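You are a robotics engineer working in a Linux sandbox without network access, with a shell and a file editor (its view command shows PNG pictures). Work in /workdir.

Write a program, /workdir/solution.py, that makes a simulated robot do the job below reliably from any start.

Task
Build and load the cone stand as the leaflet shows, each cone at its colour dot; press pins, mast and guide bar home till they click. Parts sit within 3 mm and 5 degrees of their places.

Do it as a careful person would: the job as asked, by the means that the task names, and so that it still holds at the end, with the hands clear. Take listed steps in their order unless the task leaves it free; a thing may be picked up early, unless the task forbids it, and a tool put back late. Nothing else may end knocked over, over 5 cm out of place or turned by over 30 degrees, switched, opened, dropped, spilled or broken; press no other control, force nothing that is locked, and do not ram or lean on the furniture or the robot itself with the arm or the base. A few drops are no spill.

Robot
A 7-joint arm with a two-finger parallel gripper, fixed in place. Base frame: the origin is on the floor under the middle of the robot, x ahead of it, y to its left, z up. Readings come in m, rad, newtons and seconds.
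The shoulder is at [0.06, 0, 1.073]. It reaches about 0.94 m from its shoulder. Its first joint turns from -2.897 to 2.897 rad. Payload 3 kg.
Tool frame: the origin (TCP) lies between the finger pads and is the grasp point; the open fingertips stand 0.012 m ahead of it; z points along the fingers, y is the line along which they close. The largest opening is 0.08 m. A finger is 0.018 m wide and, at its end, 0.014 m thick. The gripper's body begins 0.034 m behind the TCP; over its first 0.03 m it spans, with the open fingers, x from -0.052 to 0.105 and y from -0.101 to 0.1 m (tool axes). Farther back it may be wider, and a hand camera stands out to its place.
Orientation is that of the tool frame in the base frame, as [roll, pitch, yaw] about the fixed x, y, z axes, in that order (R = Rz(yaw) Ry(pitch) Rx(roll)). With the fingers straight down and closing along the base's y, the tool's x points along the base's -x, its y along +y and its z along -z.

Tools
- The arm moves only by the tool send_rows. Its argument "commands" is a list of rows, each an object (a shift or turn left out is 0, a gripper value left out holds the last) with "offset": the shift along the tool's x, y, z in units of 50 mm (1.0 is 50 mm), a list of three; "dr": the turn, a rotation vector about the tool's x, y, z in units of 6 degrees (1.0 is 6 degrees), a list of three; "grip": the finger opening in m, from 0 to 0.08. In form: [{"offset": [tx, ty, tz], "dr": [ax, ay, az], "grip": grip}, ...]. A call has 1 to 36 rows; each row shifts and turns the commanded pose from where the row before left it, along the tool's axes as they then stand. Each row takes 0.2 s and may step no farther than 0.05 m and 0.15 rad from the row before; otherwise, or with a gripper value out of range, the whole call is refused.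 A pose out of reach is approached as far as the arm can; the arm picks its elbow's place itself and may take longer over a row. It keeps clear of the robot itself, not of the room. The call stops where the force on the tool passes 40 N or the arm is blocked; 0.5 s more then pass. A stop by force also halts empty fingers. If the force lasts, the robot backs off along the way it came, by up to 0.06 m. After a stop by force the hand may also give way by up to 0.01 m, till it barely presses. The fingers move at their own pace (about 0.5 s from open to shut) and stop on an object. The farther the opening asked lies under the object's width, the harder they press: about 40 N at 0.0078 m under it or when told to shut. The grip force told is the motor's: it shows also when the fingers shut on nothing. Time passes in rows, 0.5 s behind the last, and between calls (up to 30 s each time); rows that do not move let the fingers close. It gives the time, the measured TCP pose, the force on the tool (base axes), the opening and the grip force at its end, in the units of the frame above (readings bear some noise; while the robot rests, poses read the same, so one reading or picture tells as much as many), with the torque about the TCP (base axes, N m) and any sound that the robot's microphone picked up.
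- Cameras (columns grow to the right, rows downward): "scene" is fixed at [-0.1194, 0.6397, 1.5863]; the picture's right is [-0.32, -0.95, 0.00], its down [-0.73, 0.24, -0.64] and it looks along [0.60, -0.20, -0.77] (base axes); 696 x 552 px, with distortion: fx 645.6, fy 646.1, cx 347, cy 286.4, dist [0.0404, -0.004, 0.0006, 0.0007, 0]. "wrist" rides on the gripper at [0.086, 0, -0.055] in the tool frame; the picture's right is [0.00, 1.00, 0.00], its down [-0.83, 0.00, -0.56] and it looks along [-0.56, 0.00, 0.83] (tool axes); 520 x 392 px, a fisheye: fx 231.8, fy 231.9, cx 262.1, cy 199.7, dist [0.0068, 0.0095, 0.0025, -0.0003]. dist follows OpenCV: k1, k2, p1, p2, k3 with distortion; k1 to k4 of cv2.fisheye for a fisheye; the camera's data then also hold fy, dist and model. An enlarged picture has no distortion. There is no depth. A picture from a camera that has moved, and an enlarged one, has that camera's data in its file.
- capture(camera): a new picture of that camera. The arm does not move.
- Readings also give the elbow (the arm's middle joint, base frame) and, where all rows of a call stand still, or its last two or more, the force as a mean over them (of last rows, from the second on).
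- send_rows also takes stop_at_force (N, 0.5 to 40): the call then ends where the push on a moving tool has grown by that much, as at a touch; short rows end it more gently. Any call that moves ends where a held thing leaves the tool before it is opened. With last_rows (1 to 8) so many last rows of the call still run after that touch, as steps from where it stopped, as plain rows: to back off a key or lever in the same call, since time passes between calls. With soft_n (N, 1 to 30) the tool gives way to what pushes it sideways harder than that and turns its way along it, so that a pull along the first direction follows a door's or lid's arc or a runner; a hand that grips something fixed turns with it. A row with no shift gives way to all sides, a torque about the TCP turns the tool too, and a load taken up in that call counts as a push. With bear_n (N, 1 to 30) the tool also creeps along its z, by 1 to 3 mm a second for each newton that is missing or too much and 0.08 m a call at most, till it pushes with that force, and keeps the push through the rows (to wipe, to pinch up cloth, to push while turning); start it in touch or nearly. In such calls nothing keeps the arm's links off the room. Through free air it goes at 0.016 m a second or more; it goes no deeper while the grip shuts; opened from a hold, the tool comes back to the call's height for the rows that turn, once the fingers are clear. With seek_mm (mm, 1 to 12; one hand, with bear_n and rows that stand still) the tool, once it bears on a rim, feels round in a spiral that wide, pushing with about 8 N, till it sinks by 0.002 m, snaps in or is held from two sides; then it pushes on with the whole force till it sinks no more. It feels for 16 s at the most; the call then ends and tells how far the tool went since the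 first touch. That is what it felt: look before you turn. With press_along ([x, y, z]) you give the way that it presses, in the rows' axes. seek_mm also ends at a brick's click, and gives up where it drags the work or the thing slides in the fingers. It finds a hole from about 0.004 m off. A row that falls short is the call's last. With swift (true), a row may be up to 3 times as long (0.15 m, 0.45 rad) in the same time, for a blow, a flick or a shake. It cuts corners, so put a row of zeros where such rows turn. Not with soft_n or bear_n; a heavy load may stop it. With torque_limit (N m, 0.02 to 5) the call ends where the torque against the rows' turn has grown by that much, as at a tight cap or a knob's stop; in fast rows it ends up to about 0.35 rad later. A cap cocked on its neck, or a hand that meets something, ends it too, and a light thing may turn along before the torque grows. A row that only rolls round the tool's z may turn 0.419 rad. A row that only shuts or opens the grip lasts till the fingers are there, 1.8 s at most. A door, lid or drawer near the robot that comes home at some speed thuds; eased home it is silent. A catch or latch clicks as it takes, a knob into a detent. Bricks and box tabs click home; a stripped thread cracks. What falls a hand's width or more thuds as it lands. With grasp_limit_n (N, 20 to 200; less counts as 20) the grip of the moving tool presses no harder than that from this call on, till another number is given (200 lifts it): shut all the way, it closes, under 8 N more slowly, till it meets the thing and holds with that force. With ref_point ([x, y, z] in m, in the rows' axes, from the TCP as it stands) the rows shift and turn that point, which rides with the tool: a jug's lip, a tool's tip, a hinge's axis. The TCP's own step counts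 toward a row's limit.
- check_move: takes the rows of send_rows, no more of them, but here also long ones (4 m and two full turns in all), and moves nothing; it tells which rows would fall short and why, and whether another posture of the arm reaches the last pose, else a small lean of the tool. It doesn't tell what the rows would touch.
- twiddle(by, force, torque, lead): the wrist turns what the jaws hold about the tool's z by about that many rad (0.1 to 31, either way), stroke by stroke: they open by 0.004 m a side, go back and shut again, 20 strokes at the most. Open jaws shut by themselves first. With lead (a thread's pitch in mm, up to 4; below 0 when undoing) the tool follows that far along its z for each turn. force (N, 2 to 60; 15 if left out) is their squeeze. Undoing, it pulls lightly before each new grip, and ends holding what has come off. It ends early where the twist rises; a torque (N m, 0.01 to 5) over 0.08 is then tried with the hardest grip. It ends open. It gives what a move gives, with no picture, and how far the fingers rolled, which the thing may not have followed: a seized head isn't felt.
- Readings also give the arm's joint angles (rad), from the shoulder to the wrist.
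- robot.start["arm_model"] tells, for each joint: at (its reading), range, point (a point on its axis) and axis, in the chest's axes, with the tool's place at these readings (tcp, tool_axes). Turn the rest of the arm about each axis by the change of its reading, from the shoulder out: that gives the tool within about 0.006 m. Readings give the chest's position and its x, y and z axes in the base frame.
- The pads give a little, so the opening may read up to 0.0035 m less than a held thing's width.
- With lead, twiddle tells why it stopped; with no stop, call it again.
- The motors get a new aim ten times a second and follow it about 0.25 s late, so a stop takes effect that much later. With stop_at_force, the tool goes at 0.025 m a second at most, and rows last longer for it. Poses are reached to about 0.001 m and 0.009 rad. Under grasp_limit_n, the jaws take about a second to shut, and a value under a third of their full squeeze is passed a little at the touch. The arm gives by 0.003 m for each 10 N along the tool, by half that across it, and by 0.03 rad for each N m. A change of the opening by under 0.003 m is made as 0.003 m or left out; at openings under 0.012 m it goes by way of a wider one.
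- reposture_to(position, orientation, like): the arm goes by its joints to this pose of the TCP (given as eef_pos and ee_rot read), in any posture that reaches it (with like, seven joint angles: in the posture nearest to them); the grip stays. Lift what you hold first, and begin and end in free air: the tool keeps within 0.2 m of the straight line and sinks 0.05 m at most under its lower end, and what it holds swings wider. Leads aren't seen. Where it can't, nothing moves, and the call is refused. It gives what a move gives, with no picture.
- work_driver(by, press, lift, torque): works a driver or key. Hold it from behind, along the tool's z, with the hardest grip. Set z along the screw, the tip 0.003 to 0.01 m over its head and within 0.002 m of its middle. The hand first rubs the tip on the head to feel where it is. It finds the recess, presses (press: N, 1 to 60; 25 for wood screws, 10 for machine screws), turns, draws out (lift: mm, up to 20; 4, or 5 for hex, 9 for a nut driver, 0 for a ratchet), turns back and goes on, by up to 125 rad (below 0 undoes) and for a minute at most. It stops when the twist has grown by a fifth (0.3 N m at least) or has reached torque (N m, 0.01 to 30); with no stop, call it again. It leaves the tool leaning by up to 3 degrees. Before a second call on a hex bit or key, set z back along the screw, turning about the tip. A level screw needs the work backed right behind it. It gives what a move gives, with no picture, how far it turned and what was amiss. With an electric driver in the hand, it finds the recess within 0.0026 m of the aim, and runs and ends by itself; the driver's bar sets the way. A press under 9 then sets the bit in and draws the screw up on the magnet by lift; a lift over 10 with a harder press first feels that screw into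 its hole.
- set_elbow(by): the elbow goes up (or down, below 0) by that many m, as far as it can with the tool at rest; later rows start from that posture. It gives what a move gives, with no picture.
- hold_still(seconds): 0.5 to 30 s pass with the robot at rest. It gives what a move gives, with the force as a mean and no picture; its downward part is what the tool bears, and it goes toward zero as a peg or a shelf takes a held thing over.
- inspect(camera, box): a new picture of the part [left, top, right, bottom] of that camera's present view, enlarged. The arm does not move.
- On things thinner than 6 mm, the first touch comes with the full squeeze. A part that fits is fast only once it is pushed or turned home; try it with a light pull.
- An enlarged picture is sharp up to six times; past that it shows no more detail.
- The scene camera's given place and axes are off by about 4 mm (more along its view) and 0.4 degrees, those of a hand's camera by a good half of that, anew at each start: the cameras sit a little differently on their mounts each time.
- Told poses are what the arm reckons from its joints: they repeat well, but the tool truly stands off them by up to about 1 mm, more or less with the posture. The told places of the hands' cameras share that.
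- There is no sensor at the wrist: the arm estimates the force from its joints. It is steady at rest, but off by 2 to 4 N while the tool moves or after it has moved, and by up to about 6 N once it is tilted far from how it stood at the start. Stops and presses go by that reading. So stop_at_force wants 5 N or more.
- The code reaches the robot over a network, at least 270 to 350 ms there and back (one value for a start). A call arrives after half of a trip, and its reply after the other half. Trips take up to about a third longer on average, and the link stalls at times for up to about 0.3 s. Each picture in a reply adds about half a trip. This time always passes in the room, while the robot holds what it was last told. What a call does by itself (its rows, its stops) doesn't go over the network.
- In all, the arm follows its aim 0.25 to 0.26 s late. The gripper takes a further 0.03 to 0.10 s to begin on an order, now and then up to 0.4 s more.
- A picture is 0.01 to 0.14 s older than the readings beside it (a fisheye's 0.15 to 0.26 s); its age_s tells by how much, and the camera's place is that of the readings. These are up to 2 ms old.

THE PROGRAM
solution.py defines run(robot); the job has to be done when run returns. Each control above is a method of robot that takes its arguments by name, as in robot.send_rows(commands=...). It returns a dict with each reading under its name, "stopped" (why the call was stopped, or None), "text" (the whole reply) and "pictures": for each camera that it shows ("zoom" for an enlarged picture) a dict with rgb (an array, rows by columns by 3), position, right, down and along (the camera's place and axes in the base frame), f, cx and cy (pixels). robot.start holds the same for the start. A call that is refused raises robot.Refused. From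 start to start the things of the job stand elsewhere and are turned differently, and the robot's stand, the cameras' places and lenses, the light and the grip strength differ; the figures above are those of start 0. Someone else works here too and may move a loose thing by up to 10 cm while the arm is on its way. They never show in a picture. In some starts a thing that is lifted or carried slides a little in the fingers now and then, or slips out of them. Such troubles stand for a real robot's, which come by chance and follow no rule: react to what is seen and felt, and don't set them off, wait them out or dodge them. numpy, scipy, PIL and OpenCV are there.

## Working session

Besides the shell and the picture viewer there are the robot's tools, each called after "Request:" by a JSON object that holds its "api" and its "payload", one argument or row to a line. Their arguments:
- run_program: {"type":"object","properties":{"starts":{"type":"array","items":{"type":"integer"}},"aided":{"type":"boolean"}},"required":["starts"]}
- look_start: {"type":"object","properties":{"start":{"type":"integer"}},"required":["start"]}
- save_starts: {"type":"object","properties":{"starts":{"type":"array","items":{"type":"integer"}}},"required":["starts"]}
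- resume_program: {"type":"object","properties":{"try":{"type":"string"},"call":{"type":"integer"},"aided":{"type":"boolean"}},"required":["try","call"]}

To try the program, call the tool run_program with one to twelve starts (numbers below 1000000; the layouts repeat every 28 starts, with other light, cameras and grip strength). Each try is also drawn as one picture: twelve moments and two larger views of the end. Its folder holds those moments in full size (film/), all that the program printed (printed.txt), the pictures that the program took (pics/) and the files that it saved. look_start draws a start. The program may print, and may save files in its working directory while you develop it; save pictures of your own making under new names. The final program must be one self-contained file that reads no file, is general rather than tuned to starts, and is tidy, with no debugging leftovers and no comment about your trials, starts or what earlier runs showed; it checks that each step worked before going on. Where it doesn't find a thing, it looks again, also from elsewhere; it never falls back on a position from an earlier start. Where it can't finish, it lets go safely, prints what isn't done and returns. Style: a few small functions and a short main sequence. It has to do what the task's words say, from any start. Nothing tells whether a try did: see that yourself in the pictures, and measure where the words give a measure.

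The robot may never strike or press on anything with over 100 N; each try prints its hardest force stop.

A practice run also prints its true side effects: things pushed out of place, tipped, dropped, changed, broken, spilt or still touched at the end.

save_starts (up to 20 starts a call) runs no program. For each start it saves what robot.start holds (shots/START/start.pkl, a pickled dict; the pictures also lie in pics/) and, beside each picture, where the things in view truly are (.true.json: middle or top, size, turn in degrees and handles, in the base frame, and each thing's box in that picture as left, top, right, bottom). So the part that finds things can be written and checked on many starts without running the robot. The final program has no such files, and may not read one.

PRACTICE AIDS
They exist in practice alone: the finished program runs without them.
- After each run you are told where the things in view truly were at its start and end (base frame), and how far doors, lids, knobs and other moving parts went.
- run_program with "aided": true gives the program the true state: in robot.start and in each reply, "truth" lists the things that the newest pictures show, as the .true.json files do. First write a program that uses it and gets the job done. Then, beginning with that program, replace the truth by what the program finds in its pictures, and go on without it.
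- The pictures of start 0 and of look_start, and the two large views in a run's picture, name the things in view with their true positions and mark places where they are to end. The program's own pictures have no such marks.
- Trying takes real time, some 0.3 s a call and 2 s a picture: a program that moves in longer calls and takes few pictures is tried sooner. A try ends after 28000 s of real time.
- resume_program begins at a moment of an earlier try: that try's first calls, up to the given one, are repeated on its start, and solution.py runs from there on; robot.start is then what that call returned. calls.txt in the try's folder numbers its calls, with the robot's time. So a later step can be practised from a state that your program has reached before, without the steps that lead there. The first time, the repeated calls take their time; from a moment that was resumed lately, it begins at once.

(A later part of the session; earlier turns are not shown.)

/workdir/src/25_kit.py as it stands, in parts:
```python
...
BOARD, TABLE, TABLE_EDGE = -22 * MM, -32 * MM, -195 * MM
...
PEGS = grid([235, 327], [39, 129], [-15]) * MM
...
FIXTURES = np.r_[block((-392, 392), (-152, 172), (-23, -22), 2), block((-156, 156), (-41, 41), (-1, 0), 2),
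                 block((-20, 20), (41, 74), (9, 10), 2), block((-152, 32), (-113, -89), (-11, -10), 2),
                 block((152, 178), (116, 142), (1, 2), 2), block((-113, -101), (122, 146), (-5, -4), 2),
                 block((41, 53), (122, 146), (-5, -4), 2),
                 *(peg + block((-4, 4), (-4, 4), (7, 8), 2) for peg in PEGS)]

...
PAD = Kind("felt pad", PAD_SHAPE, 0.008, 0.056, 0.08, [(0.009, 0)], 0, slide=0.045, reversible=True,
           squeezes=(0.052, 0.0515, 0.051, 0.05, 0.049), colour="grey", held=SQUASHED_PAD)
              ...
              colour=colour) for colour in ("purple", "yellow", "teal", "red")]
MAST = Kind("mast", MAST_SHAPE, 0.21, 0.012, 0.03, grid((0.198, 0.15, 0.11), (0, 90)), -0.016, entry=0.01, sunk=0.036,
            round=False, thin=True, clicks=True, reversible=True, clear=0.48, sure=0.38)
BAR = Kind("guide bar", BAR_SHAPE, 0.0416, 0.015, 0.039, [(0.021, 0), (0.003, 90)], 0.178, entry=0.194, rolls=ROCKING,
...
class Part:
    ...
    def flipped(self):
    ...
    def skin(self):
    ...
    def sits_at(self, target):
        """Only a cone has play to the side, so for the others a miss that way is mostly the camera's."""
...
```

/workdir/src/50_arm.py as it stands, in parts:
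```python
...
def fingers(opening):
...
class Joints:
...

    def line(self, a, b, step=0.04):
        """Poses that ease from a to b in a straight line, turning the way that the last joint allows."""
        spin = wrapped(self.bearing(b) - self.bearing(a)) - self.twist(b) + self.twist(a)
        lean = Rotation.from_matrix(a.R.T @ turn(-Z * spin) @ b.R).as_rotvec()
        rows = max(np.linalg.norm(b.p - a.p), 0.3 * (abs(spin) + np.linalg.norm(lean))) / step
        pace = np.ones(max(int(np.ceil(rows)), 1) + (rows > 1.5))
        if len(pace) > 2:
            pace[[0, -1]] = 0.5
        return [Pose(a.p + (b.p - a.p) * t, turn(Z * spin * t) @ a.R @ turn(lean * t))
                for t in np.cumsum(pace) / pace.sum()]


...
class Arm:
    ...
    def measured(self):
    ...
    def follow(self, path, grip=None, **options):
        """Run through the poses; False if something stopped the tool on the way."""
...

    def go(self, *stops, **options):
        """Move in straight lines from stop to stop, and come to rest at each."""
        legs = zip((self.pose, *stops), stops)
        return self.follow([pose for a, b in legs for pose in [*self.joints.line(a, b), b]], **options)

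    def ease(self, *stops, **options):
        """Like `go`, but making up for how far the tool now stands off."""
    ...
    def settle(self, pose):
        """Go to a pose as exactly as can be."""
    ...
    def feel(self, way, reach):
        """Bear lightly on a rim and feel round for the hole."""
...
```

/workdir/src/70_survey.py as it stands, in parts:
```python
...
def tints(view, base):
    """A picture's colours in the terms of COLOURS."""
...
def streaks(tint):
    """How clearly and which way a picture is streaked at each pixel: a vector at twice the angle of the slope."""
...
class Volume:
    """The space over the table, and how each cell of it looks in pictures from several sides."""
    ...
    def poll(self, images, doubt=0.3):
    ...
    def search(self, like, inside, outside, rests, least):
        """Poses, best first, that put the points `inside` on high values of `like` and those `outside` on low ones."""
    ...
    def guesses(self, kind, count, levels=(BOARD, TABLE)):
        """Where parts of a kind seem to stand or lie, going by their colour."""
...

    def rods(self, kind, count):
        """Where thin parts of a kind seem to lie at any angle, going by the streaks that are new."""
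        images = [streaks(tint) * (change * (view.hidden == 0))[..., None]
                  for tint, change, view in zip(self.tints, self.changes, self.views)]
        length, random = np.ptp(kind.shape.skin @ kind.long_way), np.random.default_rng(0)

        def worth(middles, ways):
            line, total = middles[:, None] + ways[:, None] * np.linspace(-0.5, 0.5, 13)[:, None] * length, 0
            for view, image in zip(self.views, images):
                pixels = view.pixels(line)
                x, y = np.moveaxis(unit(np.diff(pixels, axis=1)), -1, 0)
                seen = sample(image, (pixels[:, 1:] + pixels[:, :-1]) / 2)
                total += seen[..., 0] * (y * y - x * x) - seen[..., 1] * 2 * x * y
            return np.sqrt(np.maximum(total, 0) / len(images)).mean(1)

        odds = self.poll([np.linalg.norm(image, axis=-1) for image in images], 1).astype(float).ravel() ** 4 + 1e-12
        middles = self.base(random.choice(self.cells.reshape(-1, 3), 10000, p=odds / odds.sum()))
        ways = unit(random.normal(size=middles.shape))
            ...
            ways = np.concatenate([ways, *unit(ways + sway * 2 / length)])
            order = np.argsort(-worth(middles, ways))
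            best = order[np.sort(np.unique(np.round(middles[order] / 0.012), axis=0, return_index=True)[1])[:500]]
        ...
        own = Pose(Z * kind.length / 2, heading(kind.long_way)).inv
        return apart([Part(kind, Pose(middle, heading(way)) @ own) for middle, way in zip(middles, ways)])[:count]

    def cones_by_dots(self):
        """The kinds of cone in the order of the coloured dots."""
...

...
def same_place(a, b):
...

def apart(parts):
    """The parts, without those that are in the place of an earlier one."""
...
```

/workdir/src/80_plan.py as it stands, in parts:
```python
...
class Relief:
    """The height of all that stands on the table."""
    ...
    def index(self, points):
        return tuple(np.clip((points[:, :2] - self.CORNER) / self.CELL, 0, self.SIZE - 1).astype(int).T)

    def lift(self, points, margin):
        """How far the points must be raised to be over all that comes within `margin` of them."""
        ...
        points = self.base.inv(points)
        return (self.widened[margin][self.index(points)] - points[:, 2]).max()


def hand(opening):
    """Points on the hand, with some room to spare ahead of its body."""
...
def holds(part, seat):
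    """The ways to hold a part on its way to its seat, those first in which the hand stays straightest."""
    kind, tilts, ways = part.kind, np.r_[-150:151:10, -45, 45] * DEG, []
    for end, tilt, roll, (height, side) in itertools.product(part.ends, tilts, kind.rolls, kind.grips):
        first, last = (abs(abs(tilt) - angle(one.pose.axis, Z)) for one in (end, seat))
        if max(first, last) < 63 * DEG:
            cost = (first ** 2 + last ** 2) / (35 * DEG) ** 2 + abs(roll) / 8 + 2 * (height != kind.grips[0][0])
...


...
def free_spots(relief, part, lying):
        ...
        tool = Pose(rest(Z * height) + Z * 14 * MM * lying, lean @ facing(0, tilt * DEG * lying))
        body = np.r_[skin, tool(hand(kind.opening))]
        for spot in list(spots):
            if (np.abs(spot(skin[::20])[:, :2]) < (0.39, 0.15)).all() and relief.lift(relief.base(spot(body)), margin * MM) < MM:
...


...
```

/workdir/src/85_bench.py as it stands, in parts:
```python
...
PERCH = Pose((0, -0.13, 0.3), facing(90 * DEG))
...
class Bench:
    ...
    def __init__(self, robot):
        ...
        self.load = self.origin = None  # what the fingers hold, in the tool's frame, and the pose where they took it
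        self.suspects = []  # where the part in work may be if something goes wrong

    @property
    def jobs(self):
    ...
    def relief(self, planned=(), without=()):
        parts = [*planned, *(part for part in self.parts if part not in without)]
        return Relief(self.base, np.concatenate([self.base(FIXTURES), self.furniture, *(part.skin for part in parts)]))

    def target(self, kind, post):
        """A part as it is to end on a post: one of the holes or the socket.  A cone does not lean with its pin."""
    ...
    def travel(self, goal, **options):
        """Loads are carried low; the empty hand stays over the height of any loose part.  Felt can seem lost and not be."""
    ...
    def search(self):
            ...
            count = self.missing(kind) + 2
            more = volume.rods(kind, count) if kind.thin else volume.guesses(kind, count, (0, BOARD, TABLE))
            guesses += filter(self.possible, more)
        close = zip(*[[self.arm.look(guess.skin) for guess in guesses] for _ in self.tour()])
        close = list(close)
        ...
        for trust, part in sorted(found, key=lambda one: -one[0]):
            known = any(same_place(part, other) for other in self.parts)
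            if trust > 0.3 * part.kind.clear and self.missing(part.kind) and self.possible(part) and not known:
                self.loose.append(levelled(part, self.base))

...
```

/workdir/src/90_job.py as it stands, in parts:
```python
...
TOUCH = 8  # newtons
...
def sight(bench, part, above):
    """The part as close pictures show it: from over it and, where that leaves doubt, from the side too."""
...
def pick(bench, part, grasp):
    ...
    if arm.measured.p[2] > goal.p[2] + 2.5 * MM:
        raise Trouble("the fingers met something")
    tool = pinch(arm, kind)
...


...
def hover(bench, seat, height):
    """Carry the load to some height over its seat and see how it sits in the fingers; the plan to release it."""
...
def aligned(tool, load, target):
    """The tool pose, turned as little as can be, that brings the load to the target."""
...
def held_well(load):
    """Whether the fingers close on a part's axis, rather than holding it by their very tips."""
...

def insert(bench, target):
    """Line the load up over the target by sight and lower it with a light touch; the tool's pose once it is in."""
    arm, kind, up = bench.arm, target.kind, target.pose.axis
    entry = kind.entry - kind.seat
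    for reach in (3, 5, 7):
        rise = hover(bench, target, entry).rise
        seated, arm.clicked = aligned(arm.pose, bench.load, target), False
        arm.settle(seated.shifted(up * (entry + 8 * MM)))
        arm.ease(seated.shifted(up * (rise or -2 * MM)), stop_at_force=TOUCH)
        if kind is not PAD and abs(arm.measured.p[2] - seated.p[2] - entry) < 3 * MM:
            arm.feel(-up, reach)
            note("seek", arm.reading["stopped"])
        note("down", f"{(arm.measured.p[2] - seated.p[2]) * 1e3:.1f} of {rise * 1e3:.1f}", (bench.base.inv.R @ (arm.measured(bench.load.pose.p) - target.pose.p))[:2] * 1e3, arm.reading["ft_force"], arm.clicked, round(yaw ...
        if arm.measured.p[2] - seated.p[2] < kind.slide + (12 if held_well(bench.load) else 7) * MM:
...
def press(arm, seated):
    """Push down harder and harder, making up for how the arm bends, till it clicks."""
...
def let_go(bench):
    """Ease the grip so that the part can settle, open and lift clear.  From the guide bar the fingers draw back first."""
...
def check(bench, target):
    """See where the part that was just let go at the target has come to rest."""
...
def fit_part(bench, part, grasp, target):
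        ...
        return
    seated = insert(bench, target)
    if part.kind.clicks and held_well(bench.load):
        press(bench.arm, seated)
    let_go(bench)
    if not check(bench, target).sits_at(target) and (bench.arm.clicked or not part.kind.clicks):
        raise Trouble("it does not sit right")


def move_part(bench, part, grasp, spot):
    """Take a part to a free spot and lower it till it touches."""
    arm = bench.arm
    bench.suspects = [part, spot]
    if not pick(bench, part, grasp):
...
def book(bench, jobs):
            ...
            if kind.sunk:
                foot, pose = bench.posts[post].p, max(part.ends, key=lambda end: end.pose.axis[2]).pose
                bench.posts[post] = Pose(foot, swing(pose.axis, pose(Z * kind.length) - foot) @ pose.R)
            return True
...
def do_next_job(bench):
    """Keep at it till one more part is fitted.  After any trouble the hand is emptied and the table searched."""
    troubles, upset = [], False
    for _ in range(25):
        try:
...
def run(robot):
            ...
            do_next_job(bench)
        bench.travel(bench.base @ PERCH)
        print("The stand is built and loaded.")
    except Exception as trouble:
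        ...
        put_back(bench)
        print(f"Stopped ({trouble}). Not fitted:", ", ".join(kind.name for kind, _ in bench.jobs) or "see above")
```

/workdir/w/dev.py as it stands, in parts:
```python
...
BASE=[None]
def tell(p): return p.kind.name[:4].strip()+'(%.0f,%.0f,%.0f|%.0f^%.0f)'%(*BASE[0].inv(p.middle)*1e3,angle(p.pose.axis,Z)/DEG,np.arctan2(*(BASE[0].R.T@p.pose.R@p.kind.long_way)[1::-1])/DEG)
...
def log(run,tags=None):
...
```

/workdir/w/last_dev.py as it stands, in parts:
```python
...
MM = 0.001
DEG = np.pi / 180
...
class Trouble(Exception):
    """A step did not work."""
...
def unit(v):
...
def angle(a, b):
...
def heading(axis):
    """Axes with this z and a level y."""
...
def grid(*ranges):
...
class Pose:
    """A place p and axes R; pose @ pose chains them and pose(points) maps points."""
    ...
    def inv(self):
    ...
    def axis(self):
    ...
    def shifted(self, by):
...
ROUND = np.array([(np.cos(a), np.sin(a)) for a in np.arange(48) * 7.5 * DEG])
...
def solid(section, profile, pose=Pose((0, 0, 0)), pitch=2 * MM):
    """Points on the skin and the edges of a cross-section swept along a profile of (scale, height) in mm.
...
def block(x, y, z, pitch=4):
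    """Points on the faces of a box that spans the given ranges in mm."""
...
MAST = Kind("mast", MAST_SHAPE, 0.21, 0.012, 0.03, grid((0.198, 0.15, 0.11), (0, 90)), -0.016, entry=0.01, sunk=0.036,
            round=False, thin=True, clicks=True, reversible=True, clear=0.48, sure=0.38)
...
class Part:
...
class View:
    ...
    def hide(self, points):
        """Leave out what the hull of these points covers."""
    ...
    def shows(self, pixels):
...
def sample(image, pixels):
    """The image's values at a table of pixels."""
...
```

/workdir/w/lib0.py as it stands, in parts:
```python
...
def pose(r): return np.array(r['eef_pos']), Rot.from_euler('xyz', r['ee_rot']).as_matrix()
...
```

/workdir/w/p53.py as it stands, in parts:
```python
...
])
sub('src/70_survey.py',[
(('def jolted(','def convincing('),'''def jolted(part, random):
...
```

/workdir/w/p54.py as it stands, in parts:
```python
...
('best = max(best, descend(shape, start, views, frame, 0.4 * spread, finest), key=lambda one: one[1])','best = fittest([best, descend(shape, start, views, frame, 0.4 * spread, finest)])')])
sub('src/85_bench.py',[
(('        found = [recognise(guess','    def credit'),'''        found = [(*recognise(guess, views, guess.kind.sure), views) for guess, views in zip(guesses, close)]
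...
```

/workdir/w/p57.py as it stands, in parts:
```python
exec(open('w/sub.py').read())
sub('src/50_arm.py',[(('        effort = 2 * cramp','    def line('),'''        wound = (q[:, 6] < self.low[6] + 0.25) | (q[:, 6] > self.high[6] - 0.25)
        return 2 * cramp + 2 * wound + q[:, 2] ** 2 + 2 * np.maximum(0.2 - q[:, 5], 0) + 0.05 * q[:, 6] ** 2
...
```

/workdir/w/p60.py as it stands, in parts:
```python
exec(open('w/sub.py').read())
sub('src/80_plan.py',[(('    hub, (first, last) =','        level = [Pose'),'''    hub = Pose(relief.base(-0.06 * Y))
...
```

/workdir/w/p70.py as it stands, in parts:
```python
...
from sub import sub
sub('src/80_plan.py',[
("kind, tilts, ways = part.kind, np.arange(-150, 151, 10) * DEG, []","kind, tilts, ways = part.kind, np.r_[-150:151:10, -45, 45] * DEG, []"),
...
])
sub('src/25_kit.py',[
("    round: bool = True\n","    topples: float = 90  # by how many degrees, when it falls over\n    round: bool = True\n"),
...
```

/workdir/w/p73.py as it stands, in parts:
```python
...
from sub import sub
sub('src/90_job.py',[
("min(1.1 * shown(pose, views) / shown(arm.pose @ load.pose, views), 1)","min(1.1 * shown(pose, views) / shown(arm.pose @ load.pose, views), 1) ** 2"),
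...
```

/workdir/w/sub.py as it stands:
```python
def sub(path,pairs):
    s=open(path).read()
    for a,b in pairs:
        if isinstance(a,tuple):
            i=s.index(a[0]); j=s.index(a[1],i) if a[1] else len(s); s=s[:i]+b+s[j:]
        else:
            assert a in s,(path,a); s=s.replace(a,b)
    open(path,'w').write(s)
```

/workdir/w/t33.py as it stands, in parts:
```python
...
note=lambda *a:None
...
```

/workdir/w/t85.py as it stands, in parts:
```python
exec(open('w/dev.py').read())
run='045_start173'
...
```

View /workdir/w/a.png

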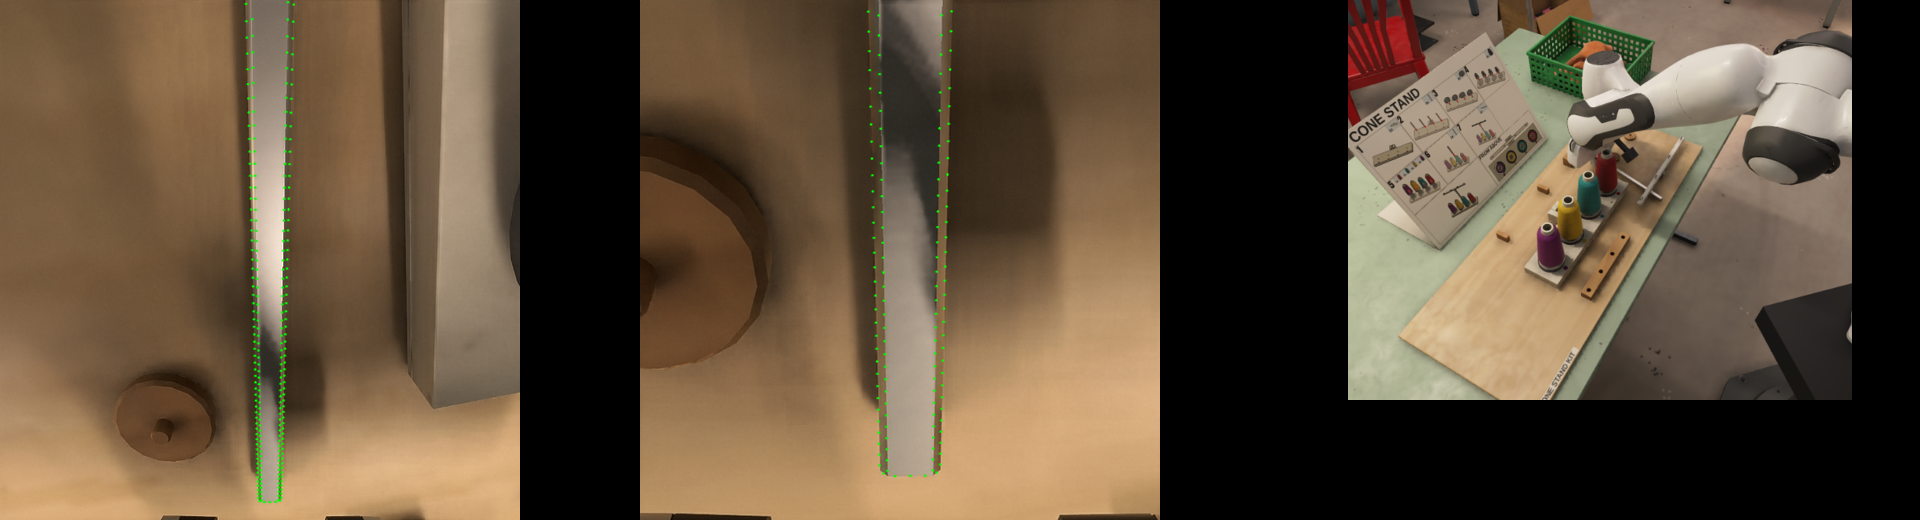

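```bash
cd /workdir; cp -r src old/src_047; cat > w/p80.py <<'E'
exec(open('w/sub.py').read())
sub('src/25_kit.py',[
("""                 *(peg + block((-4, 4), (-4, 4), (7, 8), 2) for peg in PEGS)]""",
 """                 *(peg + solid(ROUND, [(18, -2), (18, 0), (4, 0), (4, 8), (0, 8)]).skin for peg in PEGS)]"""),
])
sub('src/80_plan.py',[
("""        return tuple(np.clip((points[:, :2] - self.CORNER) / self.CELL, 0, self.SIZE - 1).astype(int).T)""",
 """        cells = np.clip((points[..., :2] - self.CORNER) / self.CELL, 0, self.SIZE - 1).astype(int)
        return cells[..., 0], cells[..., 1]"""),
("""        return (self.widened[margin][self.index(points)] - points[:, 2]).max()""",
 """        return (self.widened[margin][self.index(points)] - points[..., 2]).max(-1)"""),
])
sub('src/70_survey.py',[
("""    def rods(self, kind, count):
        \"\"\"Where thin parts of a kind seem to lie at any angle, going by the streaks that are new.\"\"\"""",
 """    def rods(self, kind, relief):
        \"\"\"Where thin parts of a kind seem to lie or lean on the relief, best first, going by the streaks that are new.\"\"\""""),
("""        def worth(middles, ways):
            line, total = middles[:, None] + ways[:, None] * np.linspace(-0.5, 0.5, 13)[:, None] * length, 0
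            for view, image in zip(self.views, images):
                pixels = view.pixels(line)
""","""        def worth(lines):
            total = 0
            for view, image in zip(self.views, images):
                pixels = view.pixels(lines)
"""),
("""            return np.sqrt(np.maximum(total, 0) / len(images)).mean(1)
""","""            sunk = TABLE - self.base.inv(lines)[..., 2].min(1)
            afloat = -np.minimum(relief.lift(lines[:, :7], 8 * MM), relief.lift(lines[:, 6:], 8 * MM)) - 2 * kind.width
            return np.sqrt(np.maximum(total, 0) / len(images)).mean(1) - 4 * np.maximum([sunk, afloat], 0).sum(0)
"""),
("""            order = np.argsort(-worth(middles, ways))""",
 """            order = np.argsort(-worth(middles[:, None] + ways[:, None] * np.linspace(-0.5, 0.5, 13)[:, None] * length))"""),
("""for middle, way in zip(middles, ways)])[:count]""","""for middle, way in zip(middles, ways)])"""),
])
E
python3 w/p80.py; cat > w/t86.py <<'E'
exec(open('w/dev.py').read())
import re
for f in sorted(glob.glob('runs/0[34]*/notes.txt')):
    run=f.split('/')[1]
    if run<'033': continue
    S=list(log(run,['survey']))
    if len(S)<2: continue
    text=open(f).read(); last=None
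    C=[x[1] for x in log(run,['close'])]
    for s in S[1:]:
        if len(s)<7: continue
        base=s[3]; BASE[0]=base
        kinds={p.kind for p in s[6] if p.kind.thin}
        if not kinds: continue
        m=re.search(r'\[(\d+)\] found.*\n((?:      .*\n)*)',text[[m.start() for m in re.finditer(r'\[(\d+)\] found',text) if int(m[1])>s[1]][0]:]) if any(int(m[1])>s[1] for m in re.finditer(r'\[(\d+)\] found',text)) else None
        best=max((l.split('->')[1] for l in m[2].splitlines()),key=lambda l:float(l.split()[-1]),default='') if m else ''
        if best[:12]==last: continue
        last=best[:12]
        first=[tints(v,base) for v in S[0][2]]; views=s[2]
        sus=[p for p in s[6]]
        parts=[p for p in s[4]+s[5] if not any(same_place(p,q) for q in sus)]
        for v,p in itertools.product(views,parts): v.hide(p.skin)
        vol=Volume(base,views,first)
        relief=Relief(base,np.concatenate([base(FIXTURES),*(p.skin for p in parts)]))
        for kind in kinds: print(run[:3]+run[9:],s[1],best.strip(),'::',*[tell(p)[tell(p).index('('):] for p in vol.rods(kind,relief)[:4]],flush=True)
E
timeout 560 python3 w/t86.py
```

```text
03561 74 pin(-35,-101,21|0^135) 0.70 :: (103,-45,-5|101^6) (-37,-6,25|16^175) (-127,-113,1|137^157) (71,-46,-4|94^3)
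03564 276 guid(213,-120,-10|1^-0) 0.45 :: (210,-122,-15|1^179) (244,-122,-20|3^-180) (180,-126,-0|13^-178) (211,-130,14|18^4)
03566 53 pin(-46,-53,-1|65^62) 0.53 :: (-45,-51,-0|116^-121) (-86,-48,3|79^-175) (574,112,-17|104^14) (527,128,-29|88^-178)
03568 611 guid(211,-118,-11|1^1) 0.49 :: (218,-119,-16|1^1) (189,-123,-2|9^-177) (263,-118,-23|4^2) (241,-125,8|16^5)
03569 224 guid(211,-153,-16|169^-4) 0.29 :: (211,-159,-22|3^-1) (242,-157,-35|0^-179) (175,-155,-27|2^176) (190,-160,2|12^1)
03569 354 guid(215,-159,-43|0^-180) 0.30 :: (209,-159,-22|3^179) (241,-157,-32|0^-179) (174,-156,-24|1^-4) (151,-157,5|12^179)
03569 400 guid(212,-159,-43|1^-0) 0.29 :: (217,-158,-26|3^-179) (186,-159,-10|9^0) (262,-155,-31|0^-176) (152,-153,-22|0^176)
03569 446 guid(218,-159,-42|1^0) 0.29 :: (221,-158,-35|0^-180) (188,-159,-22|3^178) (261,-156,-29|0^-176) (215,-161,5|16^-178)
03569 492 guid(214,-159,-42|1^0) 0.32 :: (210,-158,-23|4^-180) (241,-159,-29|2^2) (177,-158,-10|10^179) (148,-153,-21|0^-3)
03586 81 pin(39,1,28|1^80) 0.75 :: (43,1,28|170^27) (26,-5,1|155^-159) (-35,-6,28|9^-173) (608,243,-12|65^-134)
03586 146 pin(117,1,27|2^72) 0.72 :: (564,127,-25|82^-172) (122,3,23|9^-116) (594,133,-33|90^-177) (532,123,-21|105^15)
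036114 40 pin(-135,-101,21|0^-148) 0.65 :: (480,121,-22|103^12) (509,130,-33|90^1) (282,-148,-32|90^179) (321,-148,-32|90^0)
036114 136 pin(-85,-101,21|0^153) 0.67 :: (547,273,-15|114^63) (267,-147,-31|90^-1) (240,-150,-14|115^4) (3,-41,-29|91^0)
037113 237 guid(-24,183,-15|148^-169) 0.38 :: (-21,189,-22|3^-168) (8,187,-9|10^-165) (3,205,-32|0^10) (-29,173,3|13^18)
037113 517 guid(-23,182,-13|158^10) 0.30 :: (-21,189,-20|2^11) (21,199,-24|1^-169) (-23,171,5|10^14) (8,174,4|14^19)
037113 549 guid(-24,183,-15|148^11) 0.36 :: (-22,190,-21|2^11) (21,197,-21|3^-168) (-23,170,3|11^17) (-50,173,-10|3^4)
037115 237 guid(-29,136,-8|3^-0) 0.46 :: (-41,-32,-15|1^-0) (15,-30,-18|5^-178) (-87,-147,-28|2^180) (-46,-148,-30|1^-180)
037115 284 guid(-27,133,-8|1^178) 0.50 :: (-24,132,-5|2^177) (-18,-33,-16|4^0) (-49,-32,-19|1^-180) (-46,151,-22|2^-4)
037115 384 guid(-26,134,-8|2^178) 0.49 :: (-17,-38,15|0^-0) (26,-32,-12|0^-1) (-24,130,-4|1^-1) (-32,-32,-12|1^-180)
037118 93 pin(38,74,-7|73^-114) 0.54 :: (43,77,-9|111^67) (2,67,-22|51^-55) (11,47,-1|136^102) (-58,-111,-3|85^-1)
037118 442 guid(-30,128,-6|22^-180) 0.23 :: (-25,126,-3|1^179) (-56,127,-7|3^-3) (512,102,-7|11^-167) (3,119,16|1^-180)
037118 502 guid(-30,132,-7|37^180) 0.24 :: (-35,127,-4|1^-1) (-115,-188,-31|0^0) (-78,-188,-31|0^0) (-34,-187,-29|0^0)
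037118 798 mast(165,129,83|0^88) 0.69 :: (-8,-43,6|89^-0) (-49,-45,-33|90^180) (-152,-146,-23|86^179) (-203,-145,-18|95^-178)
037118 853 guid(-29,129,-5|29^179) 0.22 :: (-34,125,-3|2^-180) (-19,-43,3|2^179) (-74,127,-6|10^-5) (-15,117,19|0^0)
037118 899 guid(-24,128,-1|29^178) 0.23 :: (-31,128,-7|2^178) (-17,117,19|1^0) (-60,123,3|8^-4) (-25,-44,3|2^180)
037118 939 guid(-30,128,-6|21^-0) 0.23 :: (-33,126,-4|1^-1) (-74,127,-4|10^-5) (-51,116,20|2^-179) (-1,128,-10|5^2)
037118 973 guid(-33,129,-7|23^-0) 0.24 :: (-35,127,-6|1^-1) (-14,118,17|0^0) (-56,118,17|1^0) (-3,129,-9|4^1)
037119 235 guid(-31,135,-9|2^0) 0.55 :: (520,117,-17|7^-173) (491,106,-7|8^-171) (457,102,-3|15^17) (543,132,-33|2^-178)
037119 353 guid(-31,160,-22|21^-1) 0.35 :: (-32,159,-19|0^-1) (-0,161,-20|1^-180) (-62,170,-33|1^-180) (-58,148,-8|11^-13)
037119 538 guid(-34,160,-21|17^-180) 0.29 :: (-35,161,-22|0^0) (-4,157,-18|2^1) (-62,153,-9|1^180) (25,163,-23|3^4)
037119 585 guid(1,160,-22|19^179) 0.32 :: (1,160,-22|2^178) (32,163,-25|1^-179) (-31,158,-19|4^174) (45,143,-3|4^177)
037119 631 guid(0,162,-32|20^-1) 0.33 :: (2,160,-21|0^179) (32,162,-24|1^-180) (-34,161,-20|1^-1) (69,159,-18|2^-0)
037119 677 guid(-49,160,-17|127^177) 0.30 :: (1,161,-22|2^-2) (31,164,-27|2^3) (48,147,-8|6^-5) (-36,163,-23|3^-180)
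037119 723 guid(-45,156,-13|127^179) 0.32 :: (-1,161,-21|1^179) (31,165,-27|0^-179) (-37,164,-26|3^178) (47,149,-7|2^-1)
037121 386 guid(-21,128,-8|2^-5) 0.53 :: (-17,123,-1|0^-5) (21,119,3|3^-6) (-42,139,-12|8^-14) (-3,144,-21|5^-11)
037121 515 mast(165,129,84|0^-94) 0.66 :: (221,-105,-13|91^-180) (5,-44,8|90^-0) (258,-107,-17|87^178) (1,-35,-20|87^0)
037122 76 pin(12,-58,-4|70^46) 0.51 :: (13,-59,-2|67^41) (-27,-46,-2|89^-0) (38,-49,-17|64^-156) (33,-43,15|46^34)
037122 128 pin(36,-1,3|92^-147) 0.57 :: (36,-1,5|94^35) (59,14,-10|74^-154) (38,-22,27|62^1) (-408,-186,-29|90^179)
037122 285 pin(338,-33,-19|89^180) 0.44 :: (338,-31,-21|93^-2) (581,124,-26|94^4) (454,117,-19|78^-168) (543,121,-23|96^6)
037122 615 pin(117,0,27|3^-80) 0.71 :: (126,-146,-25|93^1) (84,-146,-27|84^-1) (193,-146,-30|93^1) (110,-39,-5|87^-1)
038122 436 pin(331,-81,-21|93^-1) 0.53 :: (332,-81,-20|101^3) (363,-80,-24|75^-177) (295,-86,-4|68^-174) (280,-147,-23|83^-179)
039119 405 guid(-32,160,-16|99^-0) 0.44 :: (-34,160,-20|1^-1) (-3,164,-24|3^2) (-75,164,-23|1^-3) (-47,139,1|13^165)
040119 598 guid(213,-34,-15|101^-134) 0.36 :: (218,-35,-16|1^45) (241,-12,-17|2^-135) (188,-65,-14|2^-135) (266,15,-22|4^-134)
040119 692 guid(217,-38,-14|92^-134) 0.35 :: (220,-39,-12|0^-134) (244,-16,-20|4^45) (189,-71,-13|1^-134) (270,11,-20|4^46)
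041113 275 guid(-24,186,-19|113^10) 0.42 :: (-23,190,-23|4^11) (7,203,-32|0^-172) (-22,168,3|11^17) (10,176,-6|2^-176)
042151 322 guid(228,-83,-2|0^10) 0.28 :: (237,-84,-9|4^11) (208,-90,-6|8^12) (267,-77,-16|4^-169) (178,-96,0|10^-168)
042152 243 guid(239,-60,-15|102^180) 0.40 :: (238,-58,-17|2^180) (268,-59,-20|4^-179) (203,-57,-16|2^178) (300,-57,-22|4^-179)
042152 432 guid(211,-34,-15|101^45) 0.35 :: (218,-33,-14|0^-135) (195,-54,-13|1^-135) (239,-12,-19|2^45) (170,-80,-14|1^-135)
042152 521 guid(212,-37,-15|101^45) 0.36 :: (220,-36,-16|1^45) (197,-57,-17|2^-135) (242,-15,-22|4^-136) (173,-82,-16|2^-135)
042152 608 guid(213,-42,-15|101^45) 0.35 :: (220,-40,-16|0^45) (244,-17,-16|0^-135) (199,-61,-9|3^45) (172,-89,-15|1^-135)
045168 478 mast(36,123,1|99^179) 0.55 :: (36,122,2|98^179) (203,-147,-27|89^180) (152,-146,-27|92^179) (-4,-43,-1|87^-2)
045168 525 mast(76,124,4|86^-0) 0.55 :: (78,123,3|96^179) (494,107,-10|78^-167) (529,115,-18|83^-173) (109,122,6|80^-4)
045168 602 mast(-0,59,89|0^133) 0.66 :: (230,-105,-14|92^-179) (-4,-41,3|89^-180) (-193,-148,-27|88^180) (-158,-148,-26|92^179)
045168 1113 mast(-110,59,1|100^180) 0.50 :: (-112,58,1|78^-2) (516,105,-10|80^-170) (551,105,-9|105^15) (482,106,-9|78^-167)
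045168 1204 mast(-241,29,-17|90^-134) 0.58 :: (-239,29,-15|92^-134) (-260,8,-10|93^-138) (-214,51,-11|86^44) (-201,73,-28|92^48)
045168 1242 mast(-240,29,-16|90^-134) 0.58 :: (-239,28,-16|87^45) (-214,51,-11|83^43) (-270,4,-14|86^41) (-233,53,-37|90^-137)
045170 57 pin(-86,-101,20|0^-94) 0.66 :: (-31,-114,3|151^139) (-27,-148,-23|93^1) (-74,-148,-25|90^-0) (-96,-44,-8|90^180)
045172 57 pin(-38,50,0|117^89) 0.69 :: (-37,51,-2|64^-90) (-14,-44,-4|89^-179) (31,-44,-3|89^1) (-111,-188,-30|88^179)
045172 176 pin(228,-46,-19|90^105) 0.61 :: (230,-45,-22|88^-76) (-100,-187,-28|89^-179) (-134,-187,-28|94^-179) (206,-36,-6|116^-27)
045172 276 pin(-307,-69,-19|90^44) 0.41 :: (-310,-67,-22|80^36) (-343,-79,-34|109^-162) (-298,-90,-3|112^-171) (-267,-86,7|111^-170)
045172 395 pin(-317,-45,7|66^-58) 0.00 :: (108,-44,-1|86^180) (72,-44,-1|92^-0) (35,-44,-1|92^179) (-82,-187,-29|87^-180)
045173 55 pin(-29,59,-3|113^94) 0.62 :: (-29,58,-3|68^-84) (-3,63,-22|49^-130) (559,128,-30|91^179) (525,120,-22|93^3)
045173 108 pin(-29,70,-6|109^95) 0.58 :: (-31,72,-8|113^98) (457,117,-20|106^19) (583,126,-30|87^-176) (549,116,-20|86^-175)
045173 160 pin(-50,-53,-2|66^117) 0.64 :: (-48,-53,-4|59^123) (-5,-44,2|93^178) (550,117,-21|79^-169) (-61,-33,15|50^125)
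045173 460 mast(185,-26,-16|90^-103) 0.73 :: (186,-26,-15|92^75) (190,4,-16|85^-104) (180,-59,-16|87^-104) (201,32,-21|90^80)
045173 645 mast(186,-26,-16|90^-103) 0.60 :: (188,-23,-16|89^-104) (279,-109,-20|95^-1) (193,14,-20|98^75) (247,-108,-20|92^-1)
045173 688 mast(185,-26,-16|90^-103) 0.59 :: (189,-24,-22|93^79) (-270,-148,2|74^-1) (197,19,-20|94^79) (181,-57,-15|90^77)
045173 731 mast(186,-26,-16|90^-103) 0.59 :: (190,-23,-21|92^78) (280,-110,-22|94^-0) (182,-56,-18|89^78) (197,16,-21|96^77)
045174 346 mast(156,91,71|15^-110) 0.13 :: (33,92,-18|91^8) (-177,-147,-29|91^-0) (-138,-148,-26|88^-1) (65,95,-15|93^8)
045177 246 guid(-26,132,1|1^0) 0.42 :: (-21,129,-3|1^-0) (-211,-188,-25|1^179) (-276,-188,-22|3^-180) (542,226,2|21^-145)
045177 299 guid(-5,120,-1|1^-18) 0.44 :: (-9,116,-1|0^-18) (22,103,5|5^159) (-35,131,-5|6^-22) (12,126,-22|4^157)
045177 436 mast(202,-89,-2|90^1) 0.53 :: (237,-107,-18|90^180) (270,-108,-20|87^179) (200,-106,-17|90^180) (-187,-188,-30|89^-0)
045177 514 mast(198,-87,-2|90^-0) 0.55 :: (243,-106,-18|89^180) (210,-106,-15|89^179) (275,-104,-25|94^1) (182,-110,3|106^3)
045177 569 guid(240,-95,-2|1^6) 0.24 :: (232,-106,-5|94^2) (201,-108,-1|99^4) (262,-104,-11|81^-177) (165,-109,-0|108^7)
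045177 639 mast(248,-95,-2|90^-174) 0.53 :: (241,-113,-18|89^6) (271,-109,-22|94^6) (211,-115,-11|87^-175) (-175,-187,-28|91^-0)
045177 723 mast(244,-97,-1|90^-174) 0.56 :: (238,-114,-20|90^6) (269,-112,-22|93^5) (203,-114,-6|82^-177) (527,111,-11|98^8)
045177 803 mast(-5,28,77|13^-145) 0.17 :: (-257,-104,-21|86^-1) (-217,-106,-19|88^-180) (-184,-105,-20|86^179) (31,92,-18|91^8)
045177 844 mast(-5,27,76|13^-146) 0.18 :: (-258,-105,-19|86^-0) (-217,-105,-20|93^-0) (-185,-105,-21|92^-0) (32,93,-20|93^8)
045177 885 mast(-238,-89,-0|91^-0) 0.44 :: (-237,-105,-19|90^-1) (-267,-104,-22|86^-1) (-205,-105,-21|86^179) (33,93,-19|91^7)
045177 925 mast(-235,-88,1|90^180) 0.49 :: (-258,-105,-19|87^-1) (-226,-105,-22|90^-0) (-190,-106,-21|94^-0) (-208,-111,4|79^-4)
045181 352 guid(-29,133,-0|1^-0) 0.42 :: (26,-31,-12|1^179) (-27,-31,-11|0^180) (390,78,12|20^19) (418,84,3|17^16)
```

```bash
cd /workdir; python3 - <<'E'
s=open('src/70_survey.py').read()
a=s.index('    def rods(self'); b=s.index('    def cones_by_dots')
s=s[:a]+'''    def best_line(self, images, length, relief):
        """The middle and way of the line that runs along most streaks, of those that lie or lean on the relief."""
        def worth(lines):
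            total, witnesses = 0, 3
            for view, image in zip(self.views, images):
                pixels = view.pixels(lines)
                x, y = np.moveaxis(unit(np.diff(pixels, axis=1)), -1, 0)
                seen = sample(image, (pixels[:, 1:] + pixels[:, :-1]) / 2)
                total += seen[..., 0] * (y * y - x * x) - seen[..., 1] * 2 * x * y
                witnesses += view.shows(pixels[:, 1:])
            sunk = TABLE - self.base.inv(lines)[..., 2].min(1)
            afloat = -np.minimum(relief.lift(lines[:, :7], 8 * MM), relief.lift(lines[:, 6:], 8 * MM)) - 25 * MM
            return np.sqrt(np.maximum(total, 0) / witnesses).mean(1) - 4 * np.maximum([sunk, afloat], 0).sum(0)

        random = np.random.default_rng(0)
        odds = self.poll([np.linalg.norm(image, axis=-1) for image in images], 1).astype(float).ravel() ** 4 + 1e-12
        middles = self.base(random.choice(self.cells.reshape(-1, 3), 10000, p=odds / odds.sum()))
        ways = unit(random.normal(size=middles.shape) * (1, 1, 0.5))
        for scale in np.geomspace(10, 1, 30) * MM:
            across, along, sway = random.normal(size=(3, 2, *ways.shape)) * scale
            middles = np.concatenate([middles, *(middles + across / 2 + ways * along[..., :1] * 2)])
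            ways = np.concatenate([ways, *unit(ways + sway * 2 / length)])
            order = np.argsort(-worth(middles[:, None] + ways[:, None] * np.linspace(-0.5, 0.5, 13)[:, None] * length))
            best = order[np.sort(np.unique(np.round(middles[order] / 0.012), axis=0, return_index=True)[1])[:500]]
            middles, ways = middles[best], ways[best]
        return middles[0], ways[0]

    def rods(self, kind, relief):
        """Where thin parts of a kind seem to lie, best first, going by the streaks that are new and not yet accounted for."""
        images = [streaks(tint) * (change * (view.hidden == 0))[..., None]
                  for tint, change, view in zip(self.tints, self.changes, self.views)]
        for _ in range(8):
            middle, way = self.best_line(images, np.ptp(kind.shape.skin @ kind.long_way), relief)
            rod = Part(kind, Pose(middle, heading(way)) @ Pose(Z * kind.length / 2, heading(kind.long_way)).inv)
            for view, image in zip(self.views, images):
                cv2.polylines(image, [view.pixels(rod.core).astype("i4")], False, 0, 10)
            yield rod

'''+s[b:]
open('src/70_survey.py','w').write(s)
E
cat > w/t86.py <<'E'
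exec(open('w/dev.py').read())
CASES=[('035_start66',53,(-46,-53,-1)),('035_start64',276,(213,-120,-10)),('037_start113',237,(-23,186,-19)),('037_start118',93,(38,74,-7)),('037_start122',76,(12,-58,-4)),('037_start122',128,(36,-1,3)),('037_start122',285,(338,-33,-19)),('038_start122',436,(331,-81,-21)),('039_start119',405,(-32,160,-16)),('042_start152',243,(239,-60,-15)),('045_start168',478,(36,123,1)),('045_start168',1113,(-110,59,1)),('045_start172',57,(-38,50,0)),('045_start172',176,(228,-46,-19)),('045_start172',276,(-307,-69,-19)),('045_start173',55,(-29,59,-3)),('045_start173',108,(-29,70,-6)),('045_start173',160,(-50,-53,-2)),('045_start173',460,(185,-26,-16)),('045_start174',346,(31,92,-18)),('045_start177',436,(30,96,-18)),('045_start177',639,(30,96,-18)),('045_start177',925,(30,96,-18))]
out=[]
for run,n,true in CASES:
    S=list(log(run,['survey'])); s=[x for x in S if x[1]==n][0]; base=s[3]; BASE[0]=base
    kind=[p.kind for p in s[6] if p.kind.thin]; kind=kind[0] if kind else MAST
    first=[tints(v,base) for v in S[0][2]]; views=s[2]
    parts=[p for p in s[4]+s[5] if not any(same_place(p,q) for q in s[6]) and not (p.kind is MAST and kind is MAST)]
    for v,p in itertools.product(views,parts): v.hide(p.skin)
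    vol=Volume(base,views,first); relief=Relief(base,np.concatenate([base(FIXTURES),*(p.skin for p in parts)]))
    t0=time.time(); res='MISS'
    for i,p in enumerate(vol.rods(kind,relief)):
        d=np.linalg.norm(base.inv(p.middle)*1e3-true)
        if d<25: res=f'#{i} {d:.0f}mm'; break
    out.append(f'{run[9:]}/{n} {res} {(time.time()-t0)/(i+1):.1f}s')
print(' | '.join(out))
E
timeout 560 python3 w/t86.py
```

```text
66/53 #0 2mm 0.8s | 64/276 #0 7mm 0.8s | 113/237 #0 5mm 0.9s | 118/93 #0 6mm 0.9s | 122/76 #0 2mm 0.9s | 122/128 #0 2mm 0.9s | 122/285 #3 8mm 0.9s | 122/436 #0 2mm 1.0s | 119/405 #0 4mm 1.0s | 152/243 #0 3mm 1.0s | 168/478 #0 2mm 0.9s | 168/1113 #0 4mm 0.8s | 172/57 #0 2mm 0.9s | 172/176 #0 4mm 0.8s | 172/276 #0 8mm 0.8s | 173/55 #0 2mm 0.8s | 173/108 #0 3mm 0.8s | 173/160 #0 2mm 0.8s | 173/460 #0 5mm 0.8s | 174/346 #0 3mm 0.8s | 177/436 #1 5mm 0.8s | 177/639 #0 5mm 0.8s | 177/925 #0 6mm 0.8s
```

```bash
cd /workdir; cat > w/p81.py <<'E'
exec(open('w/sub.py').read())
sub('src/25_kit.py',[
("""grid((0.198, 0.15, 0.11), (0, 90)), -0.016, entry=0.01, sunk=0.036,
            round=False, thin=True, clicks=True, reversible=True, clear=0.48, sure=0.38)""",
 """grid((0.198, 0.15, 0.11, 0.06, 0.012), (0, 90)), -0.016,
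            entry=0.01, sunk=0.036, round=False, thin=True, clicks=True, clear=0.48, sure=0.38)"""),
])
sub('src/50_arm.py',[
("""    def go(self, *stops, **options):
        \"\"\"Move in straight lines from stop to stop, and come to rest at each.\"\"\"
        legs = zip((self.pose, *stops), stops)
        return self.follow([pose for a, b in legs for pose in [*self.joints.line(a, b), b]], **options)""",
 """    def go(self, *stops, step=0.04, **options):
        \"\"\"Move in straight lines from stop to stop, and come to rest at each.\"\"\"
        legs = zip((self.pose, *stops), stops)
        return self.follow([pose for a, b in legs for pose in [*self.joints.line(a, b, step), b]], **options)"""),
("def line(self, a, b, step=0.04):","def line(self, a, b, step=0.04):"),
])
sub('src/70_survey.py',[
("""def apart(parts):""","""def coincide(a, b):
    \"\"\"Whether two finds may be one thing.  A stretch of a long thin part can pass for a shorter one.\"\"\"
    return same_place(a, b) or a.kind.thin and b.kind.thin and np.median(cKDTree(b.core).query(a.core)[0]) < 8 * MM


def apart(parts):"""),
])
sub('src/80_plan.py',[
("""    \"\"\"The ways to hold a part on its way to its seat, those first in which the hand stays straightest.\"\"\"
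    kind, tilts, ways = part.kind, np.r_[-150:151:10, -45, 45] * DEG, []
""","""    \"\"\"The ways to hold a part on its way to its seat, those first in which the hand stays straightest.\"\"\"
    kind, tilts, ways = part.kind, np.r_[-150:151:10, -45, 45] * DEG, []
    if seat.planted:
        tilts = tilts[tilts > -25 * DEG]  # or the camera would look along the rod
"""),
("""        body = np.r_[skin, tool(hand(kind.opening))]
""","""        body = np.r_[skin * (1, 1, 0) + Z * skin[:, 2].min(), tool(hand(kind.opening))]
"""),
])
sub('src/85_bench.py',[
("""        self.suspects = []  # where the part in work may be if something goes wrong
""","""        self.suspects = []  # where the part in work may be if something goes wrong
        self.bumps = []  # points where the fingers have met something unforeseen
"""),
("""        return Relief(self.base, np.concatenate([self.base(FIXTURES), self.furniture, *(part.skin for part in parts)]))""",
 """        points = [self.base(FIXTURES), self.furniture, *self.bumps, *(part.skin for part in parts)]
        return Relief(self.base, np.concatenate(points))"""),
("""            more = volume.rods(kind, count) if kind.thin else volume.guesses(kind, count, (0, BOARD, TABLE))
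            guesses += filter(self.possible, more)
""","""            more = volume.rods(kind, self.relief()) if kind.thin else volume.guesses(kind, count, (0, BOARD, TABLE))
            guesses += itertools.islice(filter(self.possible, more), count if kind.thin else None)
"""),
("""            known = any(same_place(part, other) for other in self.parts)
""","""            if part.kind is MAST:  # its ends look alike, but when it topples its foot stays near where it was
                was = next(guess for guess in guesses if guess.kind is MAST).pose.p
                part = min(part, part.flipped, key=lambda end: np.linalg.norm(end.pose.p - was))
            known = any(coincide(part, other) for other in self.parts)
"""),
])
sub('src/90_job.py',[
("""        raise Trouble("the fingers met something")""",
 """        bench.bumps.append(arm.measured(np.concatenate([finger[finger[:, 2] > 9 * MM] for finger in fingers(arm.opening)])))
        raise Trouble("the fingers met something")"""),
("""def insert(bench, target):
    \"\"\"Line the load up over the target by sight and lower it with a light touch; the tool's pose once it is in.\"\"\"
    arm, kind, up = bench.arm, target.kind, target.pose.axis
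    entry = kind.entry - kind.seat
    for reach in (3, 5, 7):
        rise = hover(bench, target, entry).rise
        seated, arm.clicked = aligned(arm.pose, bench.load, target), False
        arm.settle(seated.shifted(up * (entry + 8 * MM)))
        arm.ease(seated.shifted(up * (rise or -2 * MM)), stop_at_force=TOUCH)
        if kind is not PAD and abs(arm.measured.p[2] - seated.p[2] - entry) < 3 * MM:
            arm.feel(-up, reach)
            note("seek", arm.reading["stopped"])
""","""def peck(arm, seated, entry):
    \"\"\"Try for a hole at spots along the camera's line of sight.  Feeling round would turn a rod that is held aslant.\"\"\"
    ahead = unit(seated.axis * (1, 1, 0))
    for step in np.array([0, -1, 1, -2, 2, -3, 3]) * 1.5 * MM:
        spot = seated.shifted(ahead * step)
        arm.settle(Pose((*spot.p[:2], min(arm.pose.p[2], spot.p[2] + entry + 8 * MM)), spot.R))
        arm.ease(spot, step=0.7 * MM, stop_at_force=6)
        note("peck", step * 1e3, (arm.measured.p[2] - seated.p[2]) * 1e3, arm.reading["ft_force"])
        if arm.measured.p[2] - seated.p[2] < 7 * MM:
            return
        arm.go(Pose((*arm.pose.p[:2], max(arm.pose.p[2], spot.p[2] + entry) + 5 * MM), arm.pose.R))


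def insert(bench, target):
    \"\"\"Line the load up over the target by sight and lower it with a light touch; the tool's pose once it is in.\"\"\"
    arm, kind, up = bench.arm, target.kind, target.pose.axis
    entry = kind.entry - kind.seat
    for reach, aside in ((3, 0), (5, 1.2), (7, -1.2)):
        rise = hover(bench, target, entry).rise
        seated, arm.clicked = aligned(arm.pose, bench.load, target), False
        if kind.sunk and angle(seated.axis, -up) > 25 * DEG:
            peck(arm, seated @ Pose(Y * aside * MM), entry)
        else:
            arm.settle(seated.shifted(up * (entry + 8 * MM)))
            arm.ease(seated.shifted(up * (rise or -2 * MM)), stop_at_force=TOUCH)
            if kind is not PAD and abs(arm.measured.p[2] - seated.p[2] - entry) < 3 * MM:
                arm.feel(-up, reach)
                note("seek", arm.reading["stopped"])
"""),
("""    seated = insert(bench, target)
    if part.kind.clicks and held_well(bench.load):
        press(bench.arm, seated)
    let_go(bench)
    if not check(bench, target).sits_at(target) and (bench.arm.clicked or not part.kind.clicks):
        raise Trouble("it does not sit right")
""","""    seated = insert(bench, target)
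    pressed = part.kind.clicks and held_well(bench.load)
    if pressed:
        press(bench.arm, seated)
    let_go(bench)
    seen = check(bench, target)
    if not seen.sits_at(target):
        if bench.arm.clicked or not part.kind.clicks:
            raise Trouble("it does not sit right")
    elif part.kind is MAST and pressed and not bench.arm.clicked:
        seen.pose = seen.flipped.pose  # its ends look alike, but only its foot clicks
"""),
("""                foot, pose = bench.posts[post].p, max(part.ends, key=lambda end: end.pose.axis[2]).pose
""","""                foot, pose = bench.posts[post].p, part.pose
"""),
("""    troubles, upset = [], False
""","""    troubles, upset, bench.bumps = [], False, []
"""),
("""        bench.travel(bench.base @ PERCH)
        print("The stand is built and loaded.")""","""        print("The stand is built and loaded.")"""),
("""", ".join(kind.name for kind, _ in bench.jobs) or "see above")""",
 """", ".join(kind.name for kind, _ in bench.jobs) or "any part")
    if bench.leaflet:
        with suppress(Trouble):
            bench.travel(bench.base @ PERCH)"""),
])
E
python3 w/p81.py; tail -18 src/90_job.py; timeout 550 python3 w/t33.py 28 29 30 31 33 36 37 40 41 | cut -c1-220
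```

```text
                break
    raise Trouble(f"{bench.jobs[0][0].name}: " + "; ".join(dict.fromkeys(troubles or ["it does not go home"])))


def run(robot):
    bench = Bench(robot)
    try:
        bench.take_stock()
        while bench.jobs:
            do_next_job(bench)
        print("The stand is built and loaded.")
    except Exception as trouble:
        note("END", traceback.format_exc())
        put_back(bench)
        print(f"Stopped ({trouble}). Not fitted:", ", ".join(kind.name for kind, _ in bench.jobs) or "any part")
    if bench.leaflet:
        with suppress(Trouble):
            bench.travel(bench.base @ PERCH)
28 18 [] ok 11s 
    felt(328,128,-11|0^132)->felt(117,0,4|0^-0) c1.6 yaw42 tilt10 up0 | yaw120 tilt10 up31 
    guid(-29,135,-1|0^-0)->guid(240,-90,-1|0^-0) c0.5 yaw180 tilt0 up0 | yaw0 tilt0 up0
29 18 [] ok 13s 
    felt(328,128,-11|0^109)->felt(117,0,4|0^0) c1.5 yaw64 tilt10 up0 | yaw120 tilt10 up31 
    guid(-18,157,-1|0^5)->guid(240,-90,-1|0^0) c2.4 yaw5 tilt10 up0 | yaw-0 tilt0 up0 
    red(-355,161,33|0^-171)->red(117,0,63|0^0) c5.2 yaw112 tilt45 up0 | yaw180 tilt45 up0
30 18 [] ok 12s 
    guid(-29,135,-1|0^-0)->guid(240,-90,-1|0^-0) c0.2 yaw180 tilt0 up0 | yaw0 tilt0 up0
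31 18 ['hold(285,-159,-7|21^-91)'] ok 11s 
    guid(-29,136,-1|0^-0)->guid(240,-90,-1|0^-0) c0.6 yaw180 tilt0 up0 | yaw0 tilt0 up0
33 18 [] ok 35s 
    mast(166,128,83|0^-176)->mast(270,-60,-16|90^-45) c5.7 yaw179 tilt60 up0 | yaw135 tilt30 up11 
    guid(-30,135,-1|0^0)->guid(210,90,-1|0^0) c0.8 yaw-180 tilt10 up0 | yaw-0 tilt10 up0 
    mast(270,-60,-16|90^-45)->mast(-0,58,89|0^0) c4.5 yaw-45 tilt50 up11 | yaw180 tilt40 up0
36 18 ['hold(431,-115,-16|99^-11)'] ok 11s 
    hold(431,-115,-16|99^-11)->hold(117,0,28|0^0) c5.1 yaw-11 tilt49 up3 | yaw165 tilt50 up0 
    guid(-29,134,-1|0^0)->guid(240,-90,-1|0^-0) c0.6 yaw-180 tilt0 up0 | yaw0 tilt0 up0
37 18 ['hold(434,-101,-16|98^-4)'] ok 12s 
    hold(434,-101,-16|98^-4)->hold(117,-0,28|0^180) c5.0 yaw-4 tilt53 up2 | yaw165 tilt45 up0 
    guid(-28,135,-1|0^-0)->guid(240,-90,-1|0^-0) c0.2 yaw180 tilt0 up0 | yaw0 tilt0 up0
40 18 [] ok 12s 
    felt(235,129,-11|0^-111)->felt(39,0,4|0^0) c1.9 yaw144 tilt10 up0 | yaw165 tilt10 up31 
    felt(328,129,-11|0^160)->felt(117,0,4|0^0) c1.9 yaw70 tilt20 up1 | yaw120 tilt20 up31 
    guid(-8,153,-1|0^13)->guid(240,-90,-1|0^0) c2.3 yaw13 tilt10 up0 | yaw-0 tilt0 up0
41 18 ['hold(405,69,-7|23^-2)'] ok 11s 
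    guid(-29,135,-1|0^-0)->guid(240,-90,-1|0^0) c1.8 yaw180 tilt10 up0 | yaw-0 tilt0 up0
```

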